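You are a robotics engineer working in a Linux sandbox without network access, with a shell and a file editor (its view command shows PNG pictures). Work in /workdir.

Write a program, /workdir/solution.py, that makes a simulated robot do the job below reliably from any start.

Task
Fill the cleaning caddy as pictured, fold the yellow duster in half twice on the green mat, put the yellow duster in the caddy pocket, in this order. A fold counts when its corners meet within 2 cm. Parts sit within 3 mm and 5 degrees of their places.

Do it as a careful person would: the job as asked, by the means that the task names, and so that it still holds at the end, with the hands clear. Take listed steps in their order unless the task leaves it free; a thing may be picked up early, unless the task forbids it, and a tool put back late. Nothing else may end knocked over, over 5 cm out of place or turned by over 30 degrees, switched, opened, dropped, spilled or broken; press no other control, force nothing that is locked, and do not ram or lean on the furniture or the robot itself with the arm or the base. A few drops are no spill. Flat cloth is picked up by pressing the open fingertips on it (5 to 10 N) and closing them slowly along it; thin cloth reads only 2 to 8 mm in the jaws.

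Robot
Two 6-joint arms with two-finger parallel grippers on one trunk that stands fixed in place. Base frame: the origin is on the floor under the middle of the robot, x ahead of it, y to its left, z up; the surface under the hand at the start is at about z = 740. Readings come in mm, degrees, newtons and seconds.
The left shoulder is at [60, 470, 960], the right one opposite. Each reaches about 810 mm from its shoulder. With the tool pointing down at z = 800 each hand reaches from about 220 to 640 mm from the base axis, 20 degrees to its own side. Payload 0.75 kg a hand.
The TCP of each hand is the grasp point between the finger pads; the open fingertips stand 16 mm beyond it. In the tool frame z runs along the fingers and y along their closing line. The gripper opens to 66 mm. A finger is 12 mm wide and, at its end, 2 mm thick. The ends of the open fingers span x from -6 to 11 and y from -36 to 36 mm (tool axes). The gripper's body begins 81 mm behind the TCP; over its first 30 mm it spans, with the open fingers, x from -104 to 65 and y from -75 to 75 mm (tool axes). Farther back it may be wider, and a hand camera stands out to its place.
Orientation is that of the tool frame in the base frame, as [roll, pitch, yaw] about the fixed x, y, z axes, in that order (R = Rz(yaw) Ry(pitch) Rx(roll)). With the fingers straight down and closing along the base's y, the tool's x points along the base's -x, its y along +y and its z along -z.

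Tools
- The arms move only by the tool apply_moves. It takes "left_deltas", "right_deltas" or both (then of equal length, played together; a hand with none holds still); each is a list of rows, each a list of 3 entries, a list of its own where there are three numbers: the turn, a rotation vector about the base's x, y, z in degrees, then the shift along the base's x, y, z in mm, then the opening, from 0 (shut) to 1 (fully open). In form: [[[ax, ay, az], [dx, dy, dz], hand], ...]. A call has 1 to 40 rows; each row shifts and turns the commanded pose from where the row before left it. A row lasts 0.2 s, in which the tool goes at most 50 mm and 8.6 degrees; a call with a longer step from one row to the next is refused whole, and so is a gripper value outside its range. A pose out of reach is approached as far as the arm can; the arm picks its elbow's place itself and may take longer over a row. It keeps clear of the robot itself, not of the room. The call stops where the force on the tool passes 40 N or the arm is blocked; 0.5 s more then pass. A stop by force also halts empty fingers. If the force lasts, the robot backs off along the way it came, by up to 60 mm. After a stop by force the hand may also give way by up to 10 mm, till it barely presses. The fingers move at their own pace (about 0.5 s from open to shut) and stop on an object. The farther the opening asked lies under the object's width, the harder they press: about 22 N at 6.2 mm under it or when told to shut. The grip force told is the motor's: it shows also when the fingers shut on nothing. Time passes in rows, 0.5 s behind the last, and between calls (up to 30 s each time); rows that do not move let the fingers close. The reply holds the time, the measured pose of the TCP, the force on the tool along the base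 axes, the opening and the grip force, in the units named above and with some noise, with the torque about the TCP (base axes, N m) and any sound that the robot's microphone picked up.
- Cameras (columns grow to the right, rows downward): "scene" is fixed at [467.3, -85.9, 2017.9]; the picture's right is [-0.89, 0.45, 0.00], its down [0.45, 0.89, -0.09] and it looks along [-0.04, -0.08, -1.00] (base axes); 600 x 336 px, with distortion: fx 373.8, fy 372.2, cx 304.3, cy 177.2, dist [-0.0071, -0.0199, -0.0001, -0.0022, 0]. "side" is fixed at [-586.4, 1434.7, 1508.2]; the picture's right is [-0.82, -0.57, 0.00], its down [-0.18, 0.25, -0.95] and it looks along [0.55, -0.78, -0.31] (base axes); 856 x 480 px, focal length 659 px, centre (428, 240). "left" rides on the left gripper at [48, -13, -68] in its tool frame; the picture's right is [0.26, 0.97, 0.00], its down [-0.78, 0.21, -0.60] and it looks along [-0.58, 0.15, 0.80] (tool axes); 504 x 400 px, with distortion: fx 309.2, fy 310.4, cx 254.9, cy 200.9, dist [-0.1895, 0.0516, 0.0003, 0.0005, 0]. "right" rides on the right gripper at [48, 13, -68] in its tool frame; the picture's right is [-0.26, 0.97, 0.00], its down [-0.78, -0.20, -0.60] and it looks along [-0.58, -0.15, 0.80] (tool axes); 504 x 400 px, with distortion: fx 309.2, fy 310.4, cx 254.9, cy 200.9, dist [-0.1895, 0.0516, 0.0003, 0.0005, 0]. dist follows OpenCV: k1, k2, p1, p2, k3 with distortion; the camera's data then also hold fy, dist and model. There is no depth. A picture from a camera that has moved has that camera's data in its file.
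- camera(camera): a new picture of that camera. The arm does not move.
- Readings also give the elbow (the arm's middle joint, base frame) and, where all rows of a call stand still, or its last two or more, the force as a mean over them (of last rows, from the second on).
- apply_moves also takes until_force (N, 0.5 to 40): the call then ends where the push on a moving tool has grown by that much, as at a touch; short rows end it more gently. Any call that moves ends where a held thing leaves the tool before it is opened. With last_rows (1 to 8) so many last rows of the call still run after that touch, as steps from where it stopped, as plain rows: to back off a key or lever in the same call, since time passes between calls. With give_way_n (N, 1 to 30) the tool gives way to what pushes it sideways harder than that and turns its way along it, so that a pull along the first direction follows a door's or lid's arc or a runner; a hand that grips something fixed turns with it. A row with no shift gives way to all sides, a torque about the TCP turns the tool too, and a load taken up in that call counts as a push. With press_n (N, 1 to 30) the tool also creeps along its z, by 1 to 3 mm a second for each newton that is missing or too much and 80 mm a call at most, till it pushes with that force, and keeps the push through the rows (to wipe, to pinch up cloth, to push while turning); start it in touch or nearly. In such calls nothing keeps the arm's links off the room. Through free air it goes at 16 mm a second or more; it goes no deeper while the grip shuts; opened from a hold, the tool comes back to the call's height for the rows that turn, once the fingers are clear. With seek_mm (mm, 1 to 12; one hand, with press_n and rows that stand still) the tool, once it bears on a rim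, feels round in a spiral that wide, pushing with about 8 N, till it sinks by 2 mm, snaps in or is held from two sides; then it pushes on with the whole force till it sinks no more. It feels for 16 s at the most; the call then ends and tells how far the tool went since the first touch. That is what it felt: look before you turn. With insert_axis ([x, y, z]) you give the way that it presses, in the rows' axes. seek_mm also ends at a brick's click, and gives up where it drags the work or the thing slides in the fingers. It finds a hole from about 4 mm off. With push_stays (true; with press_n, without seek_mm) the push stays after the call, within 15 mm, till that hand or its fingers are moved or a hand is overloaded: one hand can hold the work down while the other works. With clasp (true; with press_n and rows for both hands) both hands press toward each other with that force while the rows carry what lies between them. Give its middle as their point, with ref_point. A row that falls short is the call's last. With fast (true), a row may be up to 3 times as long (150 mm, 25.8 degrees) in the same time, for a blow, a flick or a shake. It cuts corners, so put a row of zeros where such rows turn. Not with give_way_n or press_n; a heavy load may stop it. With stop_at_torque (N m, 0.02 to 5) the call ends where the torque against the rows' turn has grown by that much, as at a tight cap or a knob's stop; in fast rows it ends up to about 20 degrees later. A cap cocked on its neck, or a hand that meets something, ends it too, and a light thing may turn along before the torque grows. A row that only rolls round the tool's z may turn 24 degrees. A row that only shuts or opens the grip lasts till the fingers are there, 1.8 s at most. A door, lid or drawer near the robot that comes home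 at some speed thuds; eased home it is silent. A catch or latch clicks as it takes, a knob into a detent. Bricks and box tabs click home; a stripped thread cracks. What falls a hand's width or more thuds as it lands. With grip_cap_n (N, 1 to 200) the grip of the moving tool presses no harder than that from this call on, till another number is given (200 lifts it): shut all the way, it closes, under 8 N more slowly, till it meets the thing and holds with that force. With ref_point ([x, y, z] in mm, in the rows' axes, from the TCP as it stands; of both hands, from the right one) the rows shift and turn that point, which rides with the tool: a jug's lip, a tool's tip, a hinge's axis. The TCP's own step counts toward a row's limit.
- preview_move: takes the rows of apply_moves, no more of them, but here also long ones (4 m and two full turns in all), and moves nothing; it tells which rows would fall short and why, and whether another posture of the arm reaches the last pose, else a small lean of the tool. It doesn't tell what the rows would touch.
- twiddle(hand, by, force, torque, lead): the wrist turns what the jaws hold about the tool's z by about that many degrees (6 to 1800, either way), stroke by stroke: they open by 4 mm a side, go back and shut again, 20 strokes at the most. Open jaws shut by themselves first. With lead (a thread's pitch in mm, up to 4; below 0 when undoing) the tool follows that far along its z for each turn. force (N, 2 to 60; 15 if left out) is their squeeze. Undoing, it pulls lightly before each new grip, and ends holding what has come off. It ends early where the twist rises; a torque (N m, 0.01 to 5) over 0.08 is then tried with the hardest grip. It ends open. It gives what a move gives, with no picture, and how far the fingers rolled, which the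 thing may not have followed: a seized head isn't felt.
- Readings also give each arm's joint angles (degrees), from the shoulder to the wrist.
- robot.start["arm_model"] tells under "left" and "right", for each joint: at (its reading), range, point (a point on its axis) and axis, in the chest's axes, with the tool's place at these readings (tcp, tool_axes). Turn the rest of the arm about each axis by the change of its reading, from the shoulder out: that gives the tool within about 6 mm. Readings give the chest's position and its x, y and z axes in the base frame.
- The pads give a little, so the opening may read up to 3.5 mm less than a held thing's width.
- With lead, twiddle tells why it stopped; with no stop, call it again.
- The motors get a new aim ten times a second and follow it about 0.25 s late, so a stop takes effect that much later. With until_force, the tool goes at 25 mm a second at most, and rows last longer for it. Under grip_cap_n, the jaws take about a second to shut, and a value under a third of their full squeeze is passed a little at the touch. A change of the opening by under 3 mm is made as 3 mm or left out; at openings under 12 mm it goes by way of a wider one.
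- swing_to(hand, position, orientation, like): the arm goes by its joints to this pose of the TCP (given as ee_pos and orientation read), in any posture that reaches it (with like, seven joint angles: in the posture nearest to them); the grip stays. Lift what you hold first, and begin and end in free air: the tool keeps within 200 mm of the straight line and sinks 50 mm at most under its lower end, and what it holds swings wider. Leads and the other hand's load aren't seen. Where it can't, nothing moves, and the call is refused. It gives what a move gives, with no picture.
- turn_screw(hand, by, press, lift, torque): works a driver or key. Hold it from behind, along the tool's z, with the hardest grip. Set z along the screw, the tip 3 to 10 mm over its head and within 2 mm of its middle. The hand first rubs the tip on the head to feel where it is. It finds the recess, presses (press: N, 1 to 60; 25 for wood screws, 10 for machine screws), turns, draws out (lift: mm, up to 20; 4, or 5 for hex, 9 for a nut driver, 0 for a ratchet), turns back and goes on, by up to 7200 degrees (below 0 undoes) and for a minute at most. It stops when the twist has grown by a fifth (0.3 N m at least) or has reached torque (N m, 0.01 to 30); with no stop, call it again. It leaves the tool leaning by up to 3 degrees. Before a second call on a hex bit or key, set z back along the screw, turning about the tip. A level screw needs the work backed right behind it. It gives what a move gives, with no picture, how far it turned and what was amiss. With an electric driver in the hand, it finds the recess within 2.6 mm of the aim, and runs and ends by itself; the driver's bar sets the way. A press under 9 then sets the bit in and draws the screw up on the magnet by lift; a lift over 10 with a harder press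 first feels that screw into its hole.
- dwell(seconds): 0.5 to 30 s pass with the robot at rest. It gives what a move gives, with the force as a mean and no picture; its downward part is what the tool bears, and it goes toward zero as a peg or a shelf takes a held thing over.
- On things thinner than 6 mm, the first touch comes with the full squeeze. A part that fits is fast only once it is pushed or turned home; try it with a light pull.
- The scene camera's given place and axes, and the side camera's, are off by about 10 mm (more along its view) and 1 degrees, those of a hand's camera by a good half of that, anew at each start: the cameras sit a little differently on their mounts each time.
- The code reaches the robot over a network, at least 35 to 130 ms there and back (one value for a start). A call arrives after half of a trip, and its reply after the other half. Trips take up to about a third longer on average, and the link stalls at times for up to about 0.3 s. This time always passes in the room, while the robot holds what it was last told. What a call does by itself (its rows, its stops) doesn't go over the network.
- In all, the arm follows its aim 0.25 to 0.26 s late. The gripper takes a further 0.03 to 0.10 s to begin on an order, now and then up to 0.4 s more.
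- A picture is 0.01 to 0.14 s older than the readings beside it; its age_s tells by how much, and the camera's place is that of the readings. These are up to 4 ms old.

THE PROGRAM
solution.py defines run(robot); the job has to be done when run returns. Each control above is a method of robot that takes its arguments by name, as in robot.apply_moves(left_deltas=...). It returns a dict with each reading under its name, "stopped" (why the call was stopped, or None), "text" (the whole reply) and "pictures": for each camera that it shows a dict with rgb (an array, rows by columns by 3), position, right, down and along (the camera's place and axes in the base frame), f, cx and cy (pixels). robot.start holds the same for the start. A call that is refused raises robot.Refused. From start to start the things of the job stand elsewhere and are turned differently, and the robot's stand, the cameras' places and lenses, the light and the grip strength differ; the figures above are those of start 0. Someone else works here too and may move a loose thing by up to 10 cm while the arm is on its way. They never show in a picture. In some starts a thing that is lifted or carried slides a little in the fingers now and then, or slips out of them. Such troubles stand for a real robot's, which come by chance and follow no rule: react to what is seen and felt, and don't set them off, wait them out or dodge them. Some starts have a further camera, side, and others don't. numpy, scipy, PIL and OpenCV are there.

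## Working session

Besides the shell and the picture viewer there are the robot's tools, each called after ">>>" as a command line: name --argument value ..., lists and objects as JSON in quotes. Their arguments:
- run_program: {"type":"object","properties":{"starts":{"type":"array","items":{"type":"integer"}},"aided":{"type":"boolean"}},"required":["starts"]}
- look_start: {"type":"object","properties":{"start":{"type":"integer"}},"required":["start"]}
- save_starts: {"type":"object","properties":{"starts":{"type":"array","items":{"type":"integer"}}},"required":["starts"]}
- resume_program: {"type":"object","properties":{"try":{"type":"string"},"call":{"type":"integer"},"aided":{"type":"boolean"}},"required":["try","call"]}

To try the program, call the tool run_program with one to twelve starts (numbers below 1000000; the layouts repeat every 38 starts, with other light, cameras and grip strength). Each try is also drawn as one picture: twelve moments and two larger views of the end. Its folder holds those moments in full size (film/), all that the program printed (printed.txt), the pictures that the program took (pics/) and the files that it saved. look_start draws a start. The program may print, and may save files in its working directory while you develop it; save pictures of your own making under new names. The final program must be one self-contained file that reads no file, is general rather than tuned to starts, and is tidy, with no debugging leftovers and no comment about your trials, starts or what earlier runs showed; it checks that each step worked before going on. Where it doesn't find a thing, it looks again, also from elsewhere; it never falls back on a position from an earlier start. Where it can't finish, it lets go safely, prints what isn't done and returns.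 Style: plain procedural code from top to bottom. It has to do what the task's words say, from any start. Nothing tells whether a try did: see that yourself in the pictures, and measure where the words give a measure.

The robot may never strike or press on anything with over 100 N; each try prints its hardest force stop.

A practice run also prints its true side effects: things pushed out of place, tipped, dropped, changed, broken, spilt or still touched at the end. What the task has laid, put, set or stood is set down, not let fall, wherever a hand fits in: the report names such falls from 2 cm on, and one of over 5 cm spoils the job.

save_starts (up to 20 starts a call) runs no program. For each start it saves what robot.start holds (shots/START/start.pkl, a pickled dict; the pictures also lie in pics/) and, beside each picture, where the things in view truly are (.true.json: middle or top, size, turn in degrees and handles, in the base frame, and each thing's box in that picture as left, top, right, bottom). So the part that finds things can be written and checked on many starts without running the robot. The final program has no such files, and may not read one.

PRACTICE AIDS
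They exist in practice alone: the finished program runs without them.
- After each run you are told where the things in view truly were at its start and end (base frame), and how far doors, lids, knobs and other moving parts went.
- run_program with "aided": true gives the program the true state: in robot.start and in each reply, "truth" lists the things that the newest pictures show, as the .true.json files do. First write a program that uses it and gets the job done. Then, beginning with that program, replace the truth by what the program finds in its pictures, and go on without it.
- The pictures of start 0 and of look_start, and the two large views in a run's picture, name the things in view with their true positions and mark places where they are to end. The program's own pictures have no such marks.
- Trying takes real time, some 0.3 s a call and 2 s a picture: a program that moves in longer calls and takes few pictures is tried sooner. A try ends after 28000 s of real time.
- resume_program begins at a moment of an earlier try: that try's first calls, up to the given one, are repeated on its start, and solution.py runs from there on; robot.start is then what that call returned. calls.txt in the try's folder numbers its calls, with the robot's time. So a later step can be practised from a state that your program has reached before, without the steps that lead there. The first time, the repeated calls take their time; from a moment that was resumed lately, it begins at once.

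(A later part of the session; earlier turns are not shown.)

View /workdir/v/a.png

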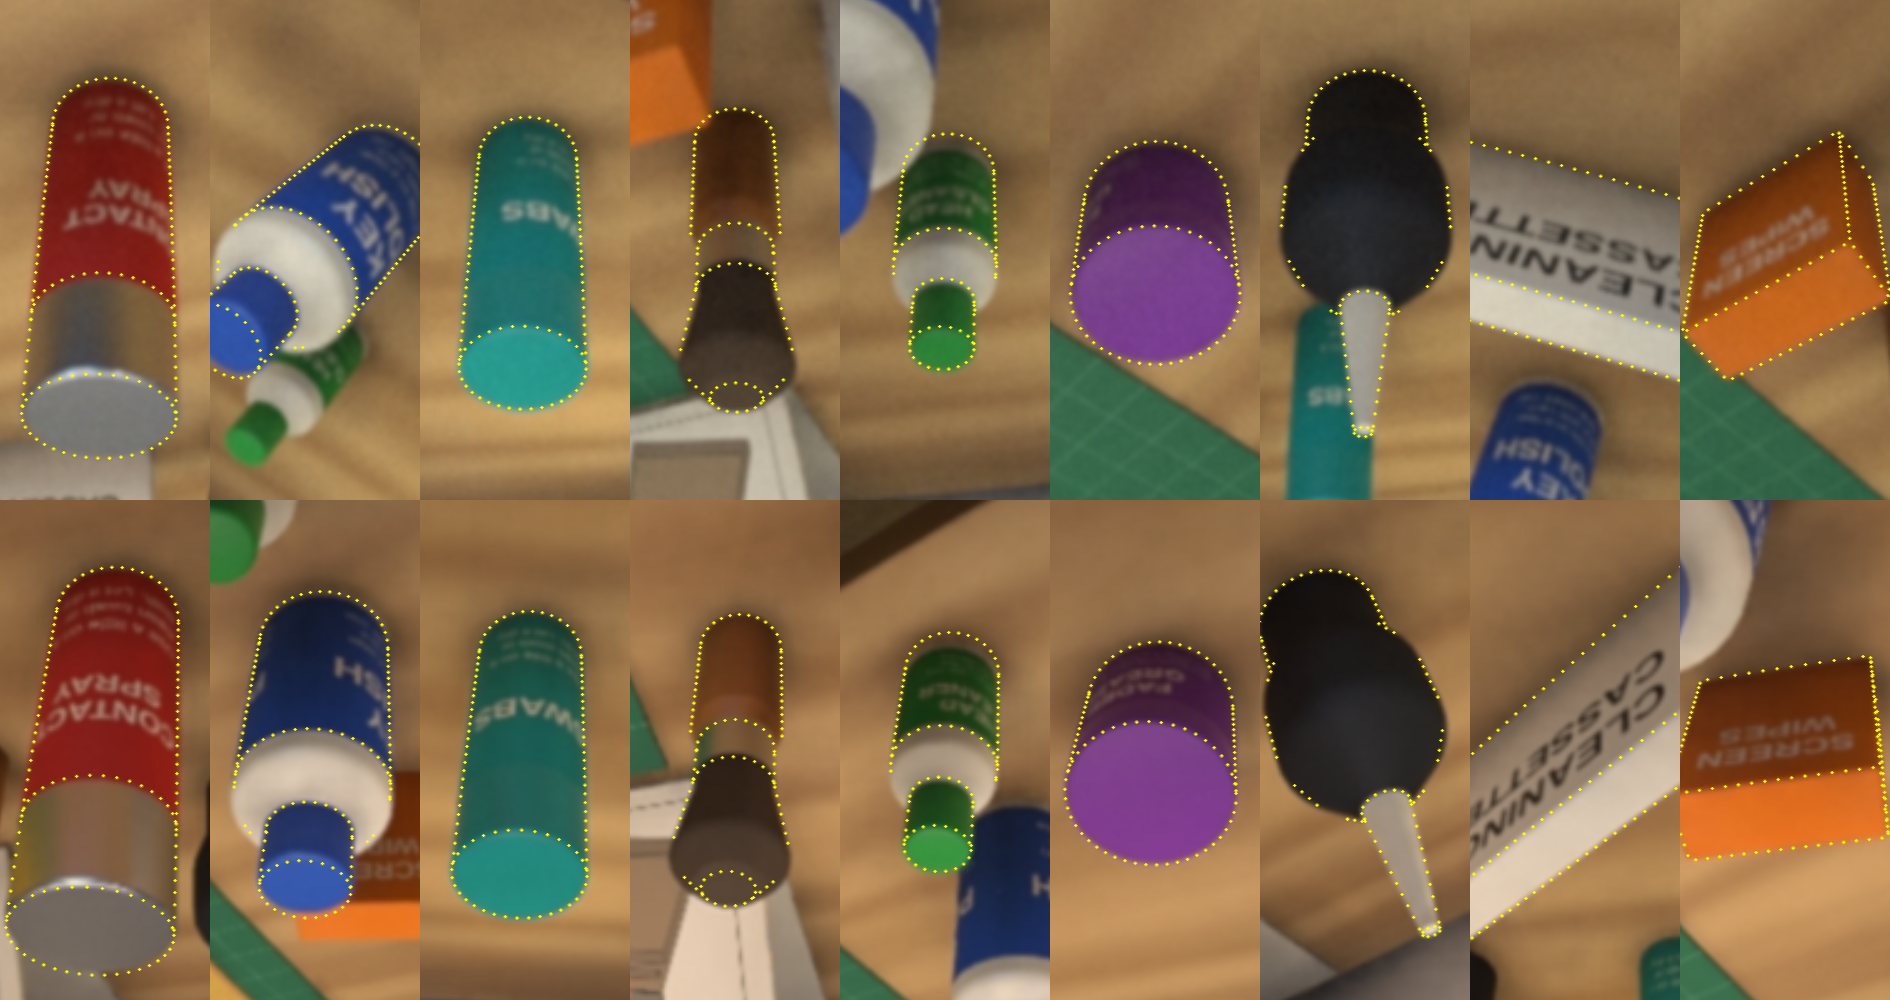

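View /workdir/v/b.png

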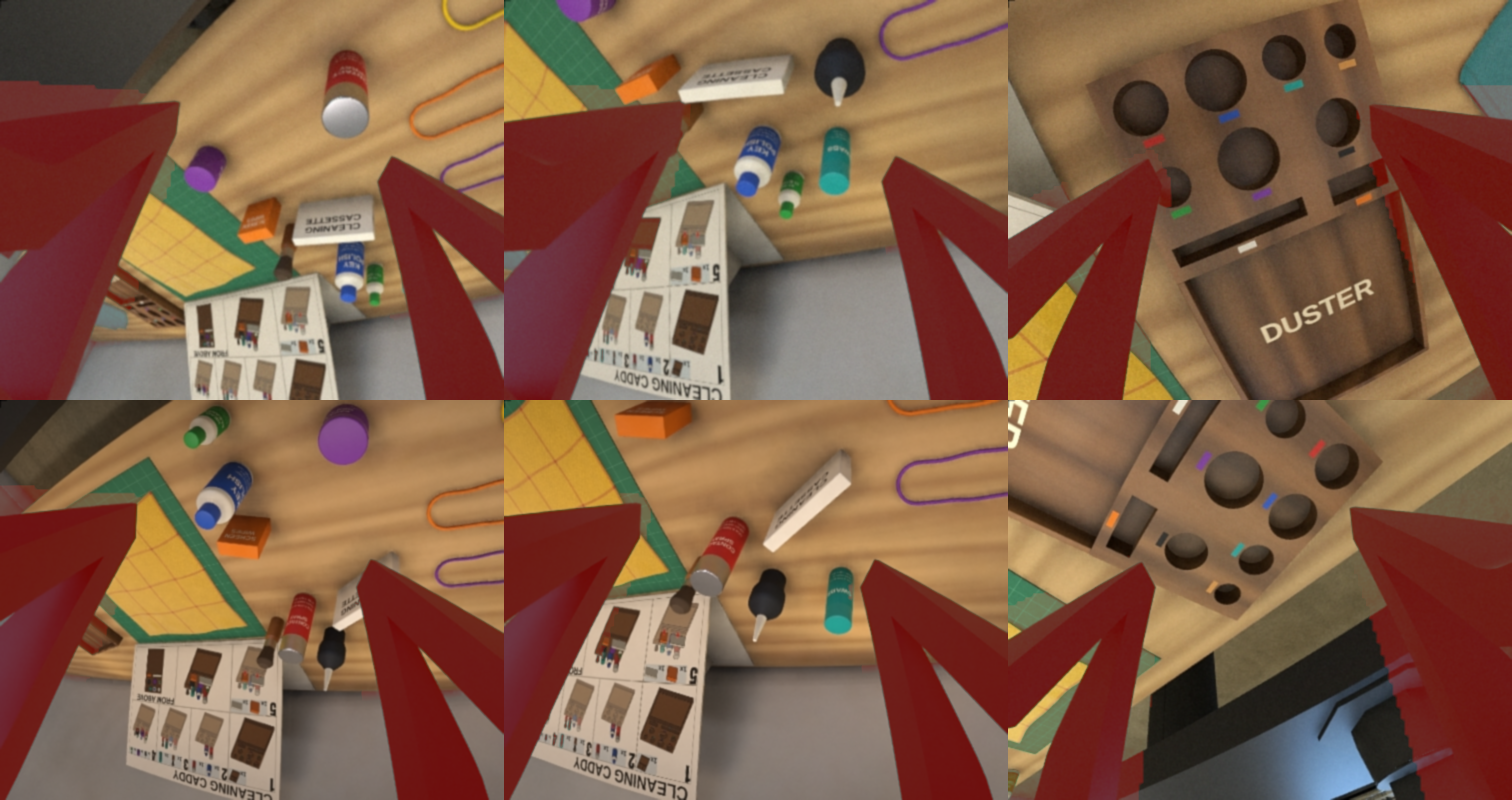

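```bash
cd /workdir; ls; wc -l src/*; cat src/p1_base.py
```

```text
__pycache__
an2.py
b1.py
b2.py
b3.py
b4.py
build.sh
cad.py
cadgeo.pkl
dev.py
e1.py
errfit.py
head.py
kin.py
mont.py
pics
plot.py
poses0.pkl
poses41.pkl
poses49.pkl
poses66.pkl
poses97.pkl
runs
sheet.py
shots
solution.py
src
start0
t_cal.py
t_cal2.py
t_col.py
t_col2.py
t_drift.py
t_leaf.py
t_model.py
t_part.py
t_tip.py
v
vis.py
  318 src/p1_base.py
  107 src/p2_calib.py
  136 src/p3_room.py
  243 src/p4_parts.py
   46 src/x_log.py
  850 total
"""Fill the cleaning caddy, fold the duster twice and lay it in the caddy's pocket.

Lengths are in mm and angles in degrees. A pose is a position and a rotation matrix in the base frame.
"""
import cv2
import numpy as np
from scipy.spatial.transform import Rotation

# ---------------------------------------------------------------- the robot

HANDS = ('left', 'right')
SHOULDER = {'left': np.array([60., 470., 960.]), 'right': np.array([60., -470., 960.])}
SENSE = {'left': -1, 'right': 1}
UPPER_ARM, FOREARM, WRIST_TO_TCP = np.array([59.55, 0., 300.]), 300., 199.7
JOINT_LOW = np.array([-150., -45., 26., -100., 8., -168.])
JOINT_HIGH = np.array([150., 66., 165., 100., 120., 168.])
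CAMERA_AT = {'left': np.array([47.3, -12.6, -67.]), 'right': np.array([47.5, 12.6, -68.6])}
CAMERA_TURN = {'left': [-31.155, -23.985, 72.43], 'right': [-25.677, -33.36, 100.8]}
FULL_OPENING = 66.
# How far each joint's command leads its reading while the joint turns backward and forward.
FRICTION_LEAD = np.array([[-.2, -.8, -1.25, -.1, -.25, -.05], [.2, .8, -.1, .1, .25, .05]])
# The likely size of an arm's errors: its joints (6), its camera's place and turn (3 + 3), its foot's place and lean (3 + 2).
ERROR_SPREAD = np.array([1., .4, .4, 2.5, 1.5, 2.5, 4, 4, 4, .35, .35, .1, 3.5, 3.5, 1.2, .3, .3])
UP = np.array([0., 0., 1.])
TABLE = 740.


class Trouble(Exception):
    """A step did not work."""


# ---------------------------------------------------------------- geometry

def rot_z(angle):
    c, s = np.cos(np.radians(angle)), np.sin(np.radians(angle))
    return np.array([[c, -s, 0.], [s, c, 0.], [0., 0., 1.]])


def rot_y(angle):
    c, s = np.cos(np.radians(angle)), np.sin(np.radians(angle))
    return np.array([[c, 0., s], [0., 1., 0.], [-s, 0., c]])


def turn(vector):
    return Rotation.from_rotvec(vector, degrees=True).as_matrix()


def turn_of(R):
    return Rotation.from_matrix(R).as_rotvec(degrees=True)


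def norm(v):
    return np.linalg.norm(v, axis=-1)


def unit(v):
    return v / np.maximum(norm(v), 1e-9)[..., None]


def heading(v):
    return np.degrees(np.arctan2(v[1], v[0]))


def wrap(angle, period=360.):
    return (angle + period / 2) % period - period / 2


def at_height(p, z):
    return np.array([p[0], p[1], z])


def refine(misfit, x, prior, spread, tolerance, noise):
    """One Gauss-Newton step on x; misfits well beyond the tolerance count for little."""
    now = misfit(x)
    slopes = np.array([(misfit(x + step) - now) * 1e3 for step in np.diag(spread) / 1e3]).reshape(len(x), -1)
    weighted = slopes / (1 + (now / tolerance) ** 2) / noise ** 2
    return x - spread * np.linalg.solve(weighted @ slopes.T + np.eye(len(x)), weighted @ now + (x - prior) / spread)


def tool_frame(towards, tilt=0., roll=0.):
    """Fingers down, leaning by tilt to point towards a heading; with no roll they close across that heading."""
    return rot_z(towards) @ rot_y(180 - tilt) @ rot_z(roll)


def forward(hand, q):
    """The tool's pose at these joint angles."""
    s = SENSE[hand]
    R = rot_z(s * q[0]) @ rot_y(q[1])
    p = SHOULDER[hand] + R @ UPPER_ARM
    R = R @ rot_y(q[2])
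    p = p + R[:, 2] * FOREARM
    R = R @ rot_z(s * q[3]) @ rot_y(q[4]) @ rot_z(s * q[5])
    return p + R[:, 2] * WRIST_TO_TCP, R


def inverse(hand, p, R):
    """The joint angles, elbow up, for a pose of the tool; the arm is stretched towards a pose out of reach."""
    s = SENSE[hand]
    w = p - R[:, 2] * WRIST_TO_TCP - SHOULDER[hand]
    upper, crank = norm(UPPER_ARM), np.arctan2(UPPER_ARM[0], UPPER_ARM[2])
    bend = np.arccos(np.clip((w @ w - upper ** 2 - FOREARM ** 2) / (2 * upper * FOREARM), -1, 1))
    lean = np.arctan2(norm(w[:2]), w[2]) - np.arctan2(FOREARM * np.sin(bend), upper + FOREARM * np.cos(bend))
    M = (rot_z(heading(w)) @ rot_y(np.degrees(lean + bend))).T @ R
    return np.degrees([s * np.arctan2(w[1], w[0]), lean - crank, bend + crank, s * np.arctan2(M[1, 2], M[0, 2]),
                       np.arccos(np.clip(M[2, 2], -1, 1)), s * np.arctan2(M[2, 1], -M[2, 0])])


def joint_room(hand, p, R):
    """By how many degrees the joints stay inside their comfortable range at this pose; below 0 if they don't."""
    q = inverse(hand, p, R)
    return min(np.min(q - JOINT_LOW), np.min(JOINT_HIGH - q))


# ---------------------------------------------------------------- moving

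def note_readings(bot, reply):
    for hand in HANDS:
        R = Rotation.from_euler('xyz', reply[hand + '_orientation'], degrees=True).as_matrix()
        bot[hand].update(read=inverse(hand, np.array(reply[hand + '_ee_pos']), R), gap=reply[hand + '_opening'],
                         force=np.array(reply[hand + '_wrist_force']))
    bot['stopped'] = reply['stopped']


def wake(robot):
    """The program's picture of the robot: for each arm its readings, its last command and its calibration."""
    bot = {'robot': robot}
    for hand in HANDS:
        bot[hand] = {'errors': 0 * ERROR_SPREAD, 'lead': FRICTION_LEAD.copy(), 'grip': 1.}
    note_readings(bot, robot.start)
    for hand in HANDS:
        anchor(bot, hand)
    return bot


def anchor(bot, hand):
    """Rows only shift the command, so set it outright, to where the hand is now."""
    arm = bot[hand]
    arm['aim'] = arm['read'] + arm['lead'].mean(0)
    p, R = forward(hand, arm['aim'])
    angles = Rotation.from_matrix(R).as_euler('xyz', degrees=True)
    note_readings(bot, bot['robot'].swing_to(hand=hand, position=p.tolist(), orientation=angles.tolist(),
                                             like=np.insert(arm['read'], 2, 0).tolist()))


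def true_pose(hand, read, errors):
    p, R = forward(hand, read + errors[:6])
    lean = turn([*errors[15:], 0])
    return SHOULDER[hand] + errors[12:15] + lean @ (p - SHOULDER[hand]), lean @ R


def reading_for(hand, p, R, errors):
    lean = turn([*errors[15:], 0])
    return inverse(hand, SHOULDER[hand] + (p - SHOULDER[hand] - errors[12:15]) @ lean, lean.T @ R) - errors[:6]


def pose(bot, hand):
    return true_pose(hand, bot[hand]['read'], bot[hand]['errors'])


def joints(bot, hand):
    """The joint angles that would put a faultless arm's tool where this one's is."""
    return inverse(hand, *pose(bot, hand))


def steps(count):
    """Fractions of a way that start and end gently."""
    t = np.arange(1, count + 1) / count
    return t - .6 * np.sin(2 * np.pi * t) / (2 * np.pi)


def line(hand, start, end, pace=25.):
    """Joint angles, one set a row, along the straight way between two poses."""
    (p, R), (p_end, R_end) = start, end
    spin = turn_of(R_end @ R.T)
    count = int(max(1, np.ceil(max(norm(p_end - p) / pace, norm(spin) / 5))))
    return [inverse(hand, p + (p_end - p) * t, turn(spin * t) @ R) for t in steps(count)]


def arc(hand, q, q_end, pace=28.):
    """Joint angles, one set a row, turning all joints evenly."""
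    poses = [forward(hand, q + (q_end - q) * t) for t in np.linspace(0, 1, 7)]
    length = sum(norm(b[0] - a[0]) for a, b in zip(poses, poses[1:]))
    angle = sum(norm(turn_of(b[1] @ a[1].T)) for a, b in zip(poses, poses[1:]))
    return [q + (q_end - q) * t for t in steps(int(max(1, np.ceil(max(length / pace, angle / 12)))))]


def aims_for(hand, arm, path):
    """The commands that make the soft, sticking joints follow a path, and the way each joint turned last."""
    at, aim, way, aims = arm['read'].copy(), arm['aim'].copy(), np.zeros(6), []
    for q in path:
        wanted = reading_for(hand, *forward(hand, q), arm['errors'])
        moves = np.abs(wanted - at) > .025
        way[moves] = np.sign(wanted - at)[moves]
        aim[moves] = (wanted + np.where(way > 0, arm['lead'][1], arm['lead'][0]))[moves]
        at[moves] = wanted[moves]
        aims.append(aim.copy())
    return aims, way


def row_between(hand, q, q_next, grip):
    (p, R), (p_next, R_next) = forward(hand, q), forward(hand, q_next)
    return [turn_of(R_next @ R.T).tolist(), (p_next - p).tolist(), float(grip)]


def play(bot, aims, grips=None, **options):
    """Send lists of commanded joint angles, and of openings, to one or both arms."""
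    count = max(len(a) for a in aims.values())
    rows, last = {hand: [] for hand in aims}, {hand: bot[hand]['aim'] for hand in aims}
    for i in range(count):
        goal = {hand: aims[hand][min(i, len(aims[hand]) - 1)] for hand in aims}
        whole = [row_between(hand, last[hand], goal[hand], 0) for hand in aims]
        parts = int(max(1, np.ceil(max(max(norm(spin) / 8, norm(shift) / 46) for spin, shift, _ in whole))))
        for hand in aims:
            if grips and hand in grips:
                bot[hand]['grip'] = grips[hand][min(i, len(grips[hand]) - 1)]
            between = np.linspace(last[hand], goal[hand], parts + 1)
            rows[hand] += [row_between(hand, a, b, bot[hand]['grip']) for a, b in zip(between, between[1:])]
        last = goal
    for hand in aims:
        bot[hand]['aim'] = last[hand]
    for first in range(0, len(rows[hand]), 40):
        deltas = {hand + '_deltas': rows[hand][first:first + 40] for hand in aims}
        note_readings(bot, bot['robot'].apply_moves(**deltas, **options))
        if bot['stopped']:
            break


def follow(bot, paths, grips=None, free=True, **options):
    """Lead one or both arms along paths of joint angles. In free air, learn how far the joints trail."""
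    before = {hand: bot[hand]['read'] for hand in paths}
    plans = {hand: aims_for(hand, bot[hand], paths[hand]) for hand in paths}
    play(bot, {hand: plans[hand][0] for hand in paths}, grips, **options)
    for hand in paths:
        arm, way = bot[hand], plans[hand][1]
        if free and not bot['stopped']:
            lead = arm['aim'] - arm['read']
            for j in np.flatnonzero((way != 0) & (np.abs(arm['read'] - before[hand]) > .06)):
                arm['lead'][int(way[j] > 0), j] = lead[j]


def move(bot, hand, p, R, pace=25., **options):
    follow(bot, {hand: line(hand, pose(bot, hand), (p, R), pace)}, **options)


def settle(bot, hand, p, R, within=.5):
    """Correct the tool until it is truly at this pose."""
    for _ in range(4):
        if norm(pose(bot, hand)[0] - p) < within:
            return
        move(bot, hand, p, R)


def set_grip(bot, hand, gap, rows=1):
    grips = np.linspace(bot[hand]['grip'], np.clip(gap / FULL_OPENING, 0, 1), rows + 1)[1:]
    play(bot, {hand: [bot[hand]['aim']] * rows}, {hand: grips})


# ---------------------------------------------------------------- seeing

def camera_pose(hand, read, errors):
    p, R = true_pose(hand, read, errors)
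    return p + R @ (CAMERA_AT[hand] + errors[6:9]), R @ turn(errors[9:12]) @ turn(CAMERA_TURN[hand])


def place_camera(view, errors):
    p, R = true_pose(view['camera'], view['read'], errors)
    view['p'], view['R'] = camera_pose(view['camera'], view['read'], errors)
    view['mount'] = ((view['p'] - p) @ R, R.T @ view['R'])


def view_of(bot, camera, picture):
    axes = np.array([picture['right'], picture['down'], picture['along']], float).T
    view = {'camera': camera, 'rgb': cv2.GaussianBlur(picture['rgb'].astype(np.float32), (0, 0), .7),
            'p': np.array(picture['position'], float), 'R': Rotation.from_matrix(axes).as_matrix(),
            'f': np.array([picture['f'], picture.get('fy', picture['f'])]),
            'c': np.array([picture['cx'], picture['cy']]), 'dist': np.array(picture.get('dist', np.zeros(5)), float)}
    if camera in HANDS:
        R = view['R'] @ turn(CAMERA_TURN[camera]).T
        view['read'] = inverse(camera, view['p'] - R @ CAMERA_AT[camera], R)
        view['gap'] = bot[camera]['gap']
        place_camera(view, bot[camera]['errors'])
    return view


def look(bot, camera):
    return view_of(bot, camera, bot['robot'].camera(camera=camera)['pictures'][camera])


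def project(view, points):
    """Pixels of points in the base frame; points far outside the view land far outside the picture."""
    local = (points - view['p']) @ view['R']
    x, y = (local[..., i] / np.maximum(local[..., 2], 1e-3) for i in (0, 1))
    r2 = np.minimum(x * x + y * y, 2.5)
    k1, k2, p1, p2, k3 = view['dist']
    gain = 1 + r2 * (k1 + r2 * (k2 + r2 * k3))
    bent = np.stack([x * gain + 2 * p1 * x * y + p2 * (r2 + 2 * x * x),
                     y * gain + 2 * p2 * x * y + p1 * (r2 + 2 * y * y)], -1)
    return np.clip(bent * view['f'] + view['c'], -1e4, 1e4)


def rays(view, pixels):
    """Directions of pixels in the camera's axes."""
    K = np.array([[view['f'][0], 0, view['c'][0]], [0, view['f'][1], view['c'][1]], [0, 0, 1]])
    flat = cv2.undistortPointsIter(np.asarray(pixels, float).reshape(-1, 1, 2), K, view['dist'], None, None,
                                   (cv2.TERM_CRITERIA_COUNT, 20, 0))[:, 0]
    return np.c_[flat, np.ones(len(flat))]


def on_level(p, directions, z):
    return p + directions * ((z - p[2]) / np.minimum(directions[..., 2], -1e-3))[..., None]


def sample(image, pixels, outside=0.):
    """Values of an image at pixels of any shape."""
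    flat = pixels.reshape(-1, 2).astype(np.float32)
    padded = np.concatenate([flat, np.zeros((-len(flat) % 1024, 2), np.float32)]).reshape(-1, 1024, 2)
    values = cv2.remap(image, padded, None, cv2.INTER_LINEAR, borderValue=(outside,) * 4)
    return values.reshape((-1,) + image.shape[2:])[:len(flat)].reshape(pixels.shape[:-1] + image.shape[2:])
```

```bash
cd /workdir; cat src/p2_calib.py src/p3_room.py
```

```text
# ---------------------------------------------------------------- the mat, and calibrating the arms on it

MAT_HALF, MAT_TOP = np.array([180., 190.]), TABLE + 2
MAT_COLOUR = np.array([.59, 1., .70])


def ratios(rgb):
    return (rgb[..., 0] + 1) / (rgb[..., 1] + 1), (rgb[..., 2] + 1) / (rgb[..., 1] + 1)


def is_mat(rgb):
    red, blue = ratios(rgb)
    return (red > .35) & (red < .8) & (blue > .5) & (blue < .9) & (rgb[..., 1] > 35)


def is_duster(rgb):
    red, blue = ratios(rgb)
    return (red > 1.05) & (red < 1.6) & (blue < .42) & (rgb[..., 0] > 60)


def is_wood(rgb):
    red, blue = ratios(rgb)
    return (red > 1.1) & (red < 1.5) & (blue > .45) & (blue < .82) & (rgb[..., 0] > 60)


def ground(low, high, step, z):
    """A level grid of points."""
    x, y = np.meshgrid(np.arange(low[0], high[0], step), np.arange(low[1], high[1], step), indexing='ij')
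    return np.stack([x, y, np.full_like(x, z, dtype=float)], -1)


def find_mat(views):
    """The mat's middle and turn (x, y, angle), to a centimetre or two, or None."""
    grid = ground((100, -600), (900, 500), 5., MAT_TOP)
    votes = np.zeros(grid.shape[:2], np.float32)
    for view in views:
        rgb = sample(view['rgb'], project(view, grid))
        votes += 1. * (is_mat(rgb) | is_duster(rgb)) - is_wood(rgb)
    votes = np.sign(votes)
    around = ground((-300, -300), (301, 301), 5., 0)
    best = (0, None)
    for angle in range(-30, 31, 3):
        outside = np.max(np.abs(around @ rot_z(angle))[..., :2] - MAT_HALF, -1)
        kernel = (1. * (outside < 0) - ((outside > 0) & (outside < 35))).astype(np.float32)
        score = cv2.filter2D(votes, -1, kernel, borderType=cv2.BORDER_CONSTANT) / np.sum(outside < 0)
        if score.max() > max(best[0], .7):
            best = (score.max(), np.r_[grid[np.unravel_index(score.argmax(), score.shape)][:2], angle])
    return best[1]


def mat_outline(view):
    """Rays to where the mat meets the table in a picture, and rays to points just outside these."""
    rgb = view['rgb']
    green = rgb[..., 1] - rgb[..., 0]
    mask = cv2.morphologyEx(is_mat(rgb).astype(np.uint8), cv2.MORPH_OPEN, np.ones((3, 3)))
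    contours = cv2.findContours(mask, cv2.RETR_LIST, cv2.CHAIN_APPROX_NONE)[0]
    pixels = np.concatenate([np.ones((1, 2))] + [c[::3, 0] for c in contours if len(c) > 60])
    smooth = cv2.GaussianBlur(green, (0, 0), 2)
    out = -unit(sample(np.dstack([cv2.Sobel(smooth, -1, 1, 0), cv2.Sobel(smooth, -1, 0, 1)]), pixels))
    across = np.arange(-4, 5.1, .5)
    colours = sample(rgb, pixels[:, None] + out[:, None] * across[:, None])
    good = is_mat(colours[:, 1]) & is_mat(colours[:, 3]) & is_wood(colours[:, -1]) & is_wood(colours[:, -3])
    profile = colours[..., 1] - colours[..., 0]
    share = (profile - profile[:, -2:-1]) / np.maximum(profile[:, 1:2] - profile[:, -2:-1], 1)
    pixels = pixels + out * (across[0] - .25 + .5 * np.clip(share, 0, 1).sum(1))[:, None]
    return rays(view, pixels)[good], rays(view, pixels + out)[good]


def mat_misfit(p, R, outline, mat, sides=None):
    """How far, as an angle seen from a camera, the outline lies from the mat's sides; and which sides these are."""
    frame, middle = rot_z(mat[2]), np.r_[mat[:2], 0]
    normals = np.array([[1., 0], [0, 1], [-1, 0], [0, -1]])
    p, R = (p - middle) @ frame, frame.T @ R
    points = on_level(p, outline[0] @ R.T, MAT_TOP)
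    if sides is None:
        outward = on_level(p, outline[1] @ R.T, MAT_TOP) - points
        beyond = points[:, :2] @ normals.T - np.tile(MAT_HALF, 2)
        sides = np.argmin(np.abs(beyond) + 300 * (unit(outward[:, :2]) @ normals.T < .3), 1)
    half = MAT_HALF[sides % 2]
    sees_flank = normals[sides] @ p[:2] > half
    points = on_level(p, outline[0] @ R.T, np.where(sees_flank, TABLE, MAT_TOP))
    return (np.sum(points[:, :2] * normals[sides], 1) - half) / norm(points - p), sides


def calibrate(bot, views, mat):
    """Fit both arms' joint and camera errors, and the mat's place, to the mat's outline in the hands' pictures."""
    outlines = [mat_outline(view) for view in views]
    spread = np.r_[ERROR_SPREAD, ERROR_SPREAD, 50, 50, 5]
    prior = np.r_[0 * ERROR_SPREAD, 0 * ERROR_SPREAD, mat]
    x = np.r_[bot['left']['errors'], bot['right']['errors'], mat]

    def misfits(x, sides):
        found = []
        for view, outline, side in zip(views, outlines, sides):
            errors = x[:-3].reshape(2, -1)[HANDS.index(view['camera'])]
            found.append(mat_misfit(*camera_pose(view['camera'], view['read'], errors), outline, x[-3:], side))
        return np.concatenate([f[0] for f in found]) * 310, [f[1] for f in found]

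    for tolerance in (20, 15, 10, 7, 5, 3, 2, 1.5, 1, 1, .7, .7, .7):
        sides = misfits(x, [None] * len(views))[1]
        x = refine(lambda x: misfits(x, sides)[0], x, prior, spread, tolerance, 1.)
    (bot['left']['errors'], bot['right']['errors']), bot['mat'] = x[:-3].reshape(2, -1), x[-3:]
    for view in views:
        place_camera(view, bot[view['camera']]['errors'])
    return np.abs(misfits(x, sides)[0])


# ---------------------------------------------------------------- keeping clear of things

def box_points(low, high, spacing):
    axes = [np.linspace(a, b, int(np.ceil((b - a) / spacing)) + 1) for a, b in zip(low, high)]
    points = np.stack(np.meshgrid(*axes), -1).reshape(-1, 3)
    return points[np.any((points == low) | (points == high), 1)]


def finger_points(gap):
    """Points on both fingers, in the tool frame."""
    back = np.array([0., 6, 12, 20, 28, 37, 46, 56, 66, 80])
    low, high = np.maximum(-6 - .27 * back, -24), np.minimum(6 + .33 * back, 30)
    return np.concatenate([np.c_[low + (high - low) * along, side * (gap / 2 + out * (2 + .28 * back)), 16 - back]
                           for side in (-1, 1) for out in (0, 1) for along in (0, .5, 1)])


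def body_points(hand):
    """Points on the gripper's rail, motor and cameras and on the wrist, in the tool frame."""
    camera = CAMERA_AT[hand] + [4, 0, -6]
    return np.concatenate([box_points([-20, -75, -108], [20, 75, -81], 15), box_points(camera - 14, camera + 14, 14),
                           box_points([-104, -24, -140], [-50, 24, -88], 18),
                           box_points([-30, -32, -230], [30, 32, -110], 32)])


BODY = {hand: body_points(hand) for hand in HANDS}


def solid(centre, half, R=np.eye(3), is_round=False):
    return {'centre': np.array(centre, float), 'half': np.array(half, float), 'R': R, 'round': is_round}


def distance_to(solids, points):
    """How far each point is from the nearest of these boxes and cylinders."""
    least = np.full(points.shape[:-1], np.inf)
    for s in solids:
        local = np.abs((points - s['centre']) @ s['R'])
        if s['round']:
            local = np.stack([norm(local[..., :2]), 0 * local[..., 1], local[..., 2]], -1)
        over = local - s['half']
        least = np.minimum(least, norm(np.maximum(over, 0)) + np.minimum(over.max(-1), 0))
    return least


def furniture(bot):
    """The table, and the leaflet that leans behind the mat."""
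    frame, middle = rot_z(bot['mat'][2]), at_height(bot['mat'], TABLE)
    return [solid([500, 0, TABLE - 500], [2000, 2000, 500]),
            solid(middle + frame @ [345, 0, 85], [82, 216, 165], frame @ rot_y(33))]


def clearance(hand, p, R, gap, solids, load=()):
    points = np.concatenate([finger_points(gap), BODY[hand], np.reshape(load, (-1, 3))])
    return distance_to(solids, p + points @ R.T).min()


def path_clearance(hand, path, gap, solids, load=()):
    points = np.concatenate([finger_points(gap), BODY[hand], np.reshape(load, (-1, 3))])
    return distance_to(solids, np.array([p + points @ R.T for p, R in (forward(hand, q) for q in path)])).min()


def raised(hand, p, R, z):
    """The pose lifted to a height, and drawn towards the shoulder as far as the arm's reach demands."""
    p = at_height(p, max(p[2], z))
    for _ in range(40):
        if inverse(hand, p, R)[2] >= JOINT_LOW[2] - 1:
            break
        p = p + 5 * unit(at_height(SHOULDER[hand], p[2]) - p)
    return p, R


def route(bot, hand, p, R, solids, load=(), margin=20., pace=28.):
    """Joint angles that take a hand to a pose: directly if the way is free, else up, over and down."""
    here, goal, gap = pose(bot, hand), (p, R), bot[hand]['gap']
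    margin = min(margin, *(clearance(hand, *end, gap, solids, load) - 1.5 for end in (here, goal)))
    best = (-np.inf, None)
    for z, back in ((0, 0), (880, 0), (920, 0), (960, 0), (1000, 0), (1000, 70), (1060, 70), (1060, 160)):
        first, last = (raised(hand, end[0] + back * unit(at_height(SHOULDER[hand] - end[0], 0)), end[1], z)
                       for end in (here, goal))
        path = arc(hand, inverse(hand, *first), inverse(hand, *last), pace)
        if z:
            path = line(hand, here, first, pace) + path + line(hand, last, goal, pace)
        free = path_clearance(hand, path, gap, solids, load)
        if free > best[0]:
            best = (free, path)
        if free >= margin:
            break
    return best[1]


def unexplored(bot):
    """What the hands keep clear of while they don't know yet what stands on the table."""
    return furniture(bot) + [solid([500, 0, TABLE], [2000, 2000, 115])]


def park(bot, hands, solids):
    """Draw hands back to their own side, out of the other hand's way and out of the scene camera's view."""
    paths = {}
    for hand in hands:
        side = -SENSE[hand]
        paths[hand] = route(bot, hand, SHOULDER[hand] + [210, side * 150, 60], tool_frame(side * 35), solids)
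    follow(bot, paths)


def viewpoint(hand, target, distance, R):
    """The pose with this turn of the tool at which its camera sees the target just above the open fingertips."""
    return target - R @ (CAMERA_AT[hand] + distance * turn(CAMERA_TURN[hand]) @ unit(np.array([0, -.2, 1]))), R


def viewpoints(hand, target, distances, solids, steepness=.7, count=600, margin=25):
    """Poses within reach and clear of things from which a hand's camera looks down on the target."""
    rng, found = np.random.default_rng(0), []
    for _ in range(count):
        towards = heading(target - SHOULDER[hand]) + rng.uniform(-50, 50)
        R = tool_frame(towards, rng.uniform(-30, 60), rng.uniform(-170, 170))
        p, R = viewpoint(hand, target, rng.uniform(*distances), R)
        if (-unit(target - p - R @ CAMERA_AT[hand])[2] > steepness and joint_room(hand, p, R) > 5
                and clearance(hand, p, R, FULL_OPENING, solids) > margin):
            found.append((p, R))
    return found


def most_varied(hand, poses, count):
    """So many of the poses, as different in their joint angles as can be, in an order that is short to travel."""
    q = np.array([inverse(hand, *candidate) for candidate in poses]) / [25, 25, 35, 40, 30, 80]
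    chosen = [int(np.argmin(q[:, 5]))]
    while len(chosen) < min(count, len(poses)):
        chosen.append(int(np.argmax(norm(q[:, None] - q[chosen]).min(1))))
    return [poses[i] for i in sorted(chosen, key=lambda i: q[i, 5])]


def look_from(bot, hand, p, R, solids):
    path = route(bot, hand, p, R, solids)
    follow(bot, {hand: path + path[-1:] * 2}, {hand: [bot[hand]['grip']]})
    return look(bot, hand)
```

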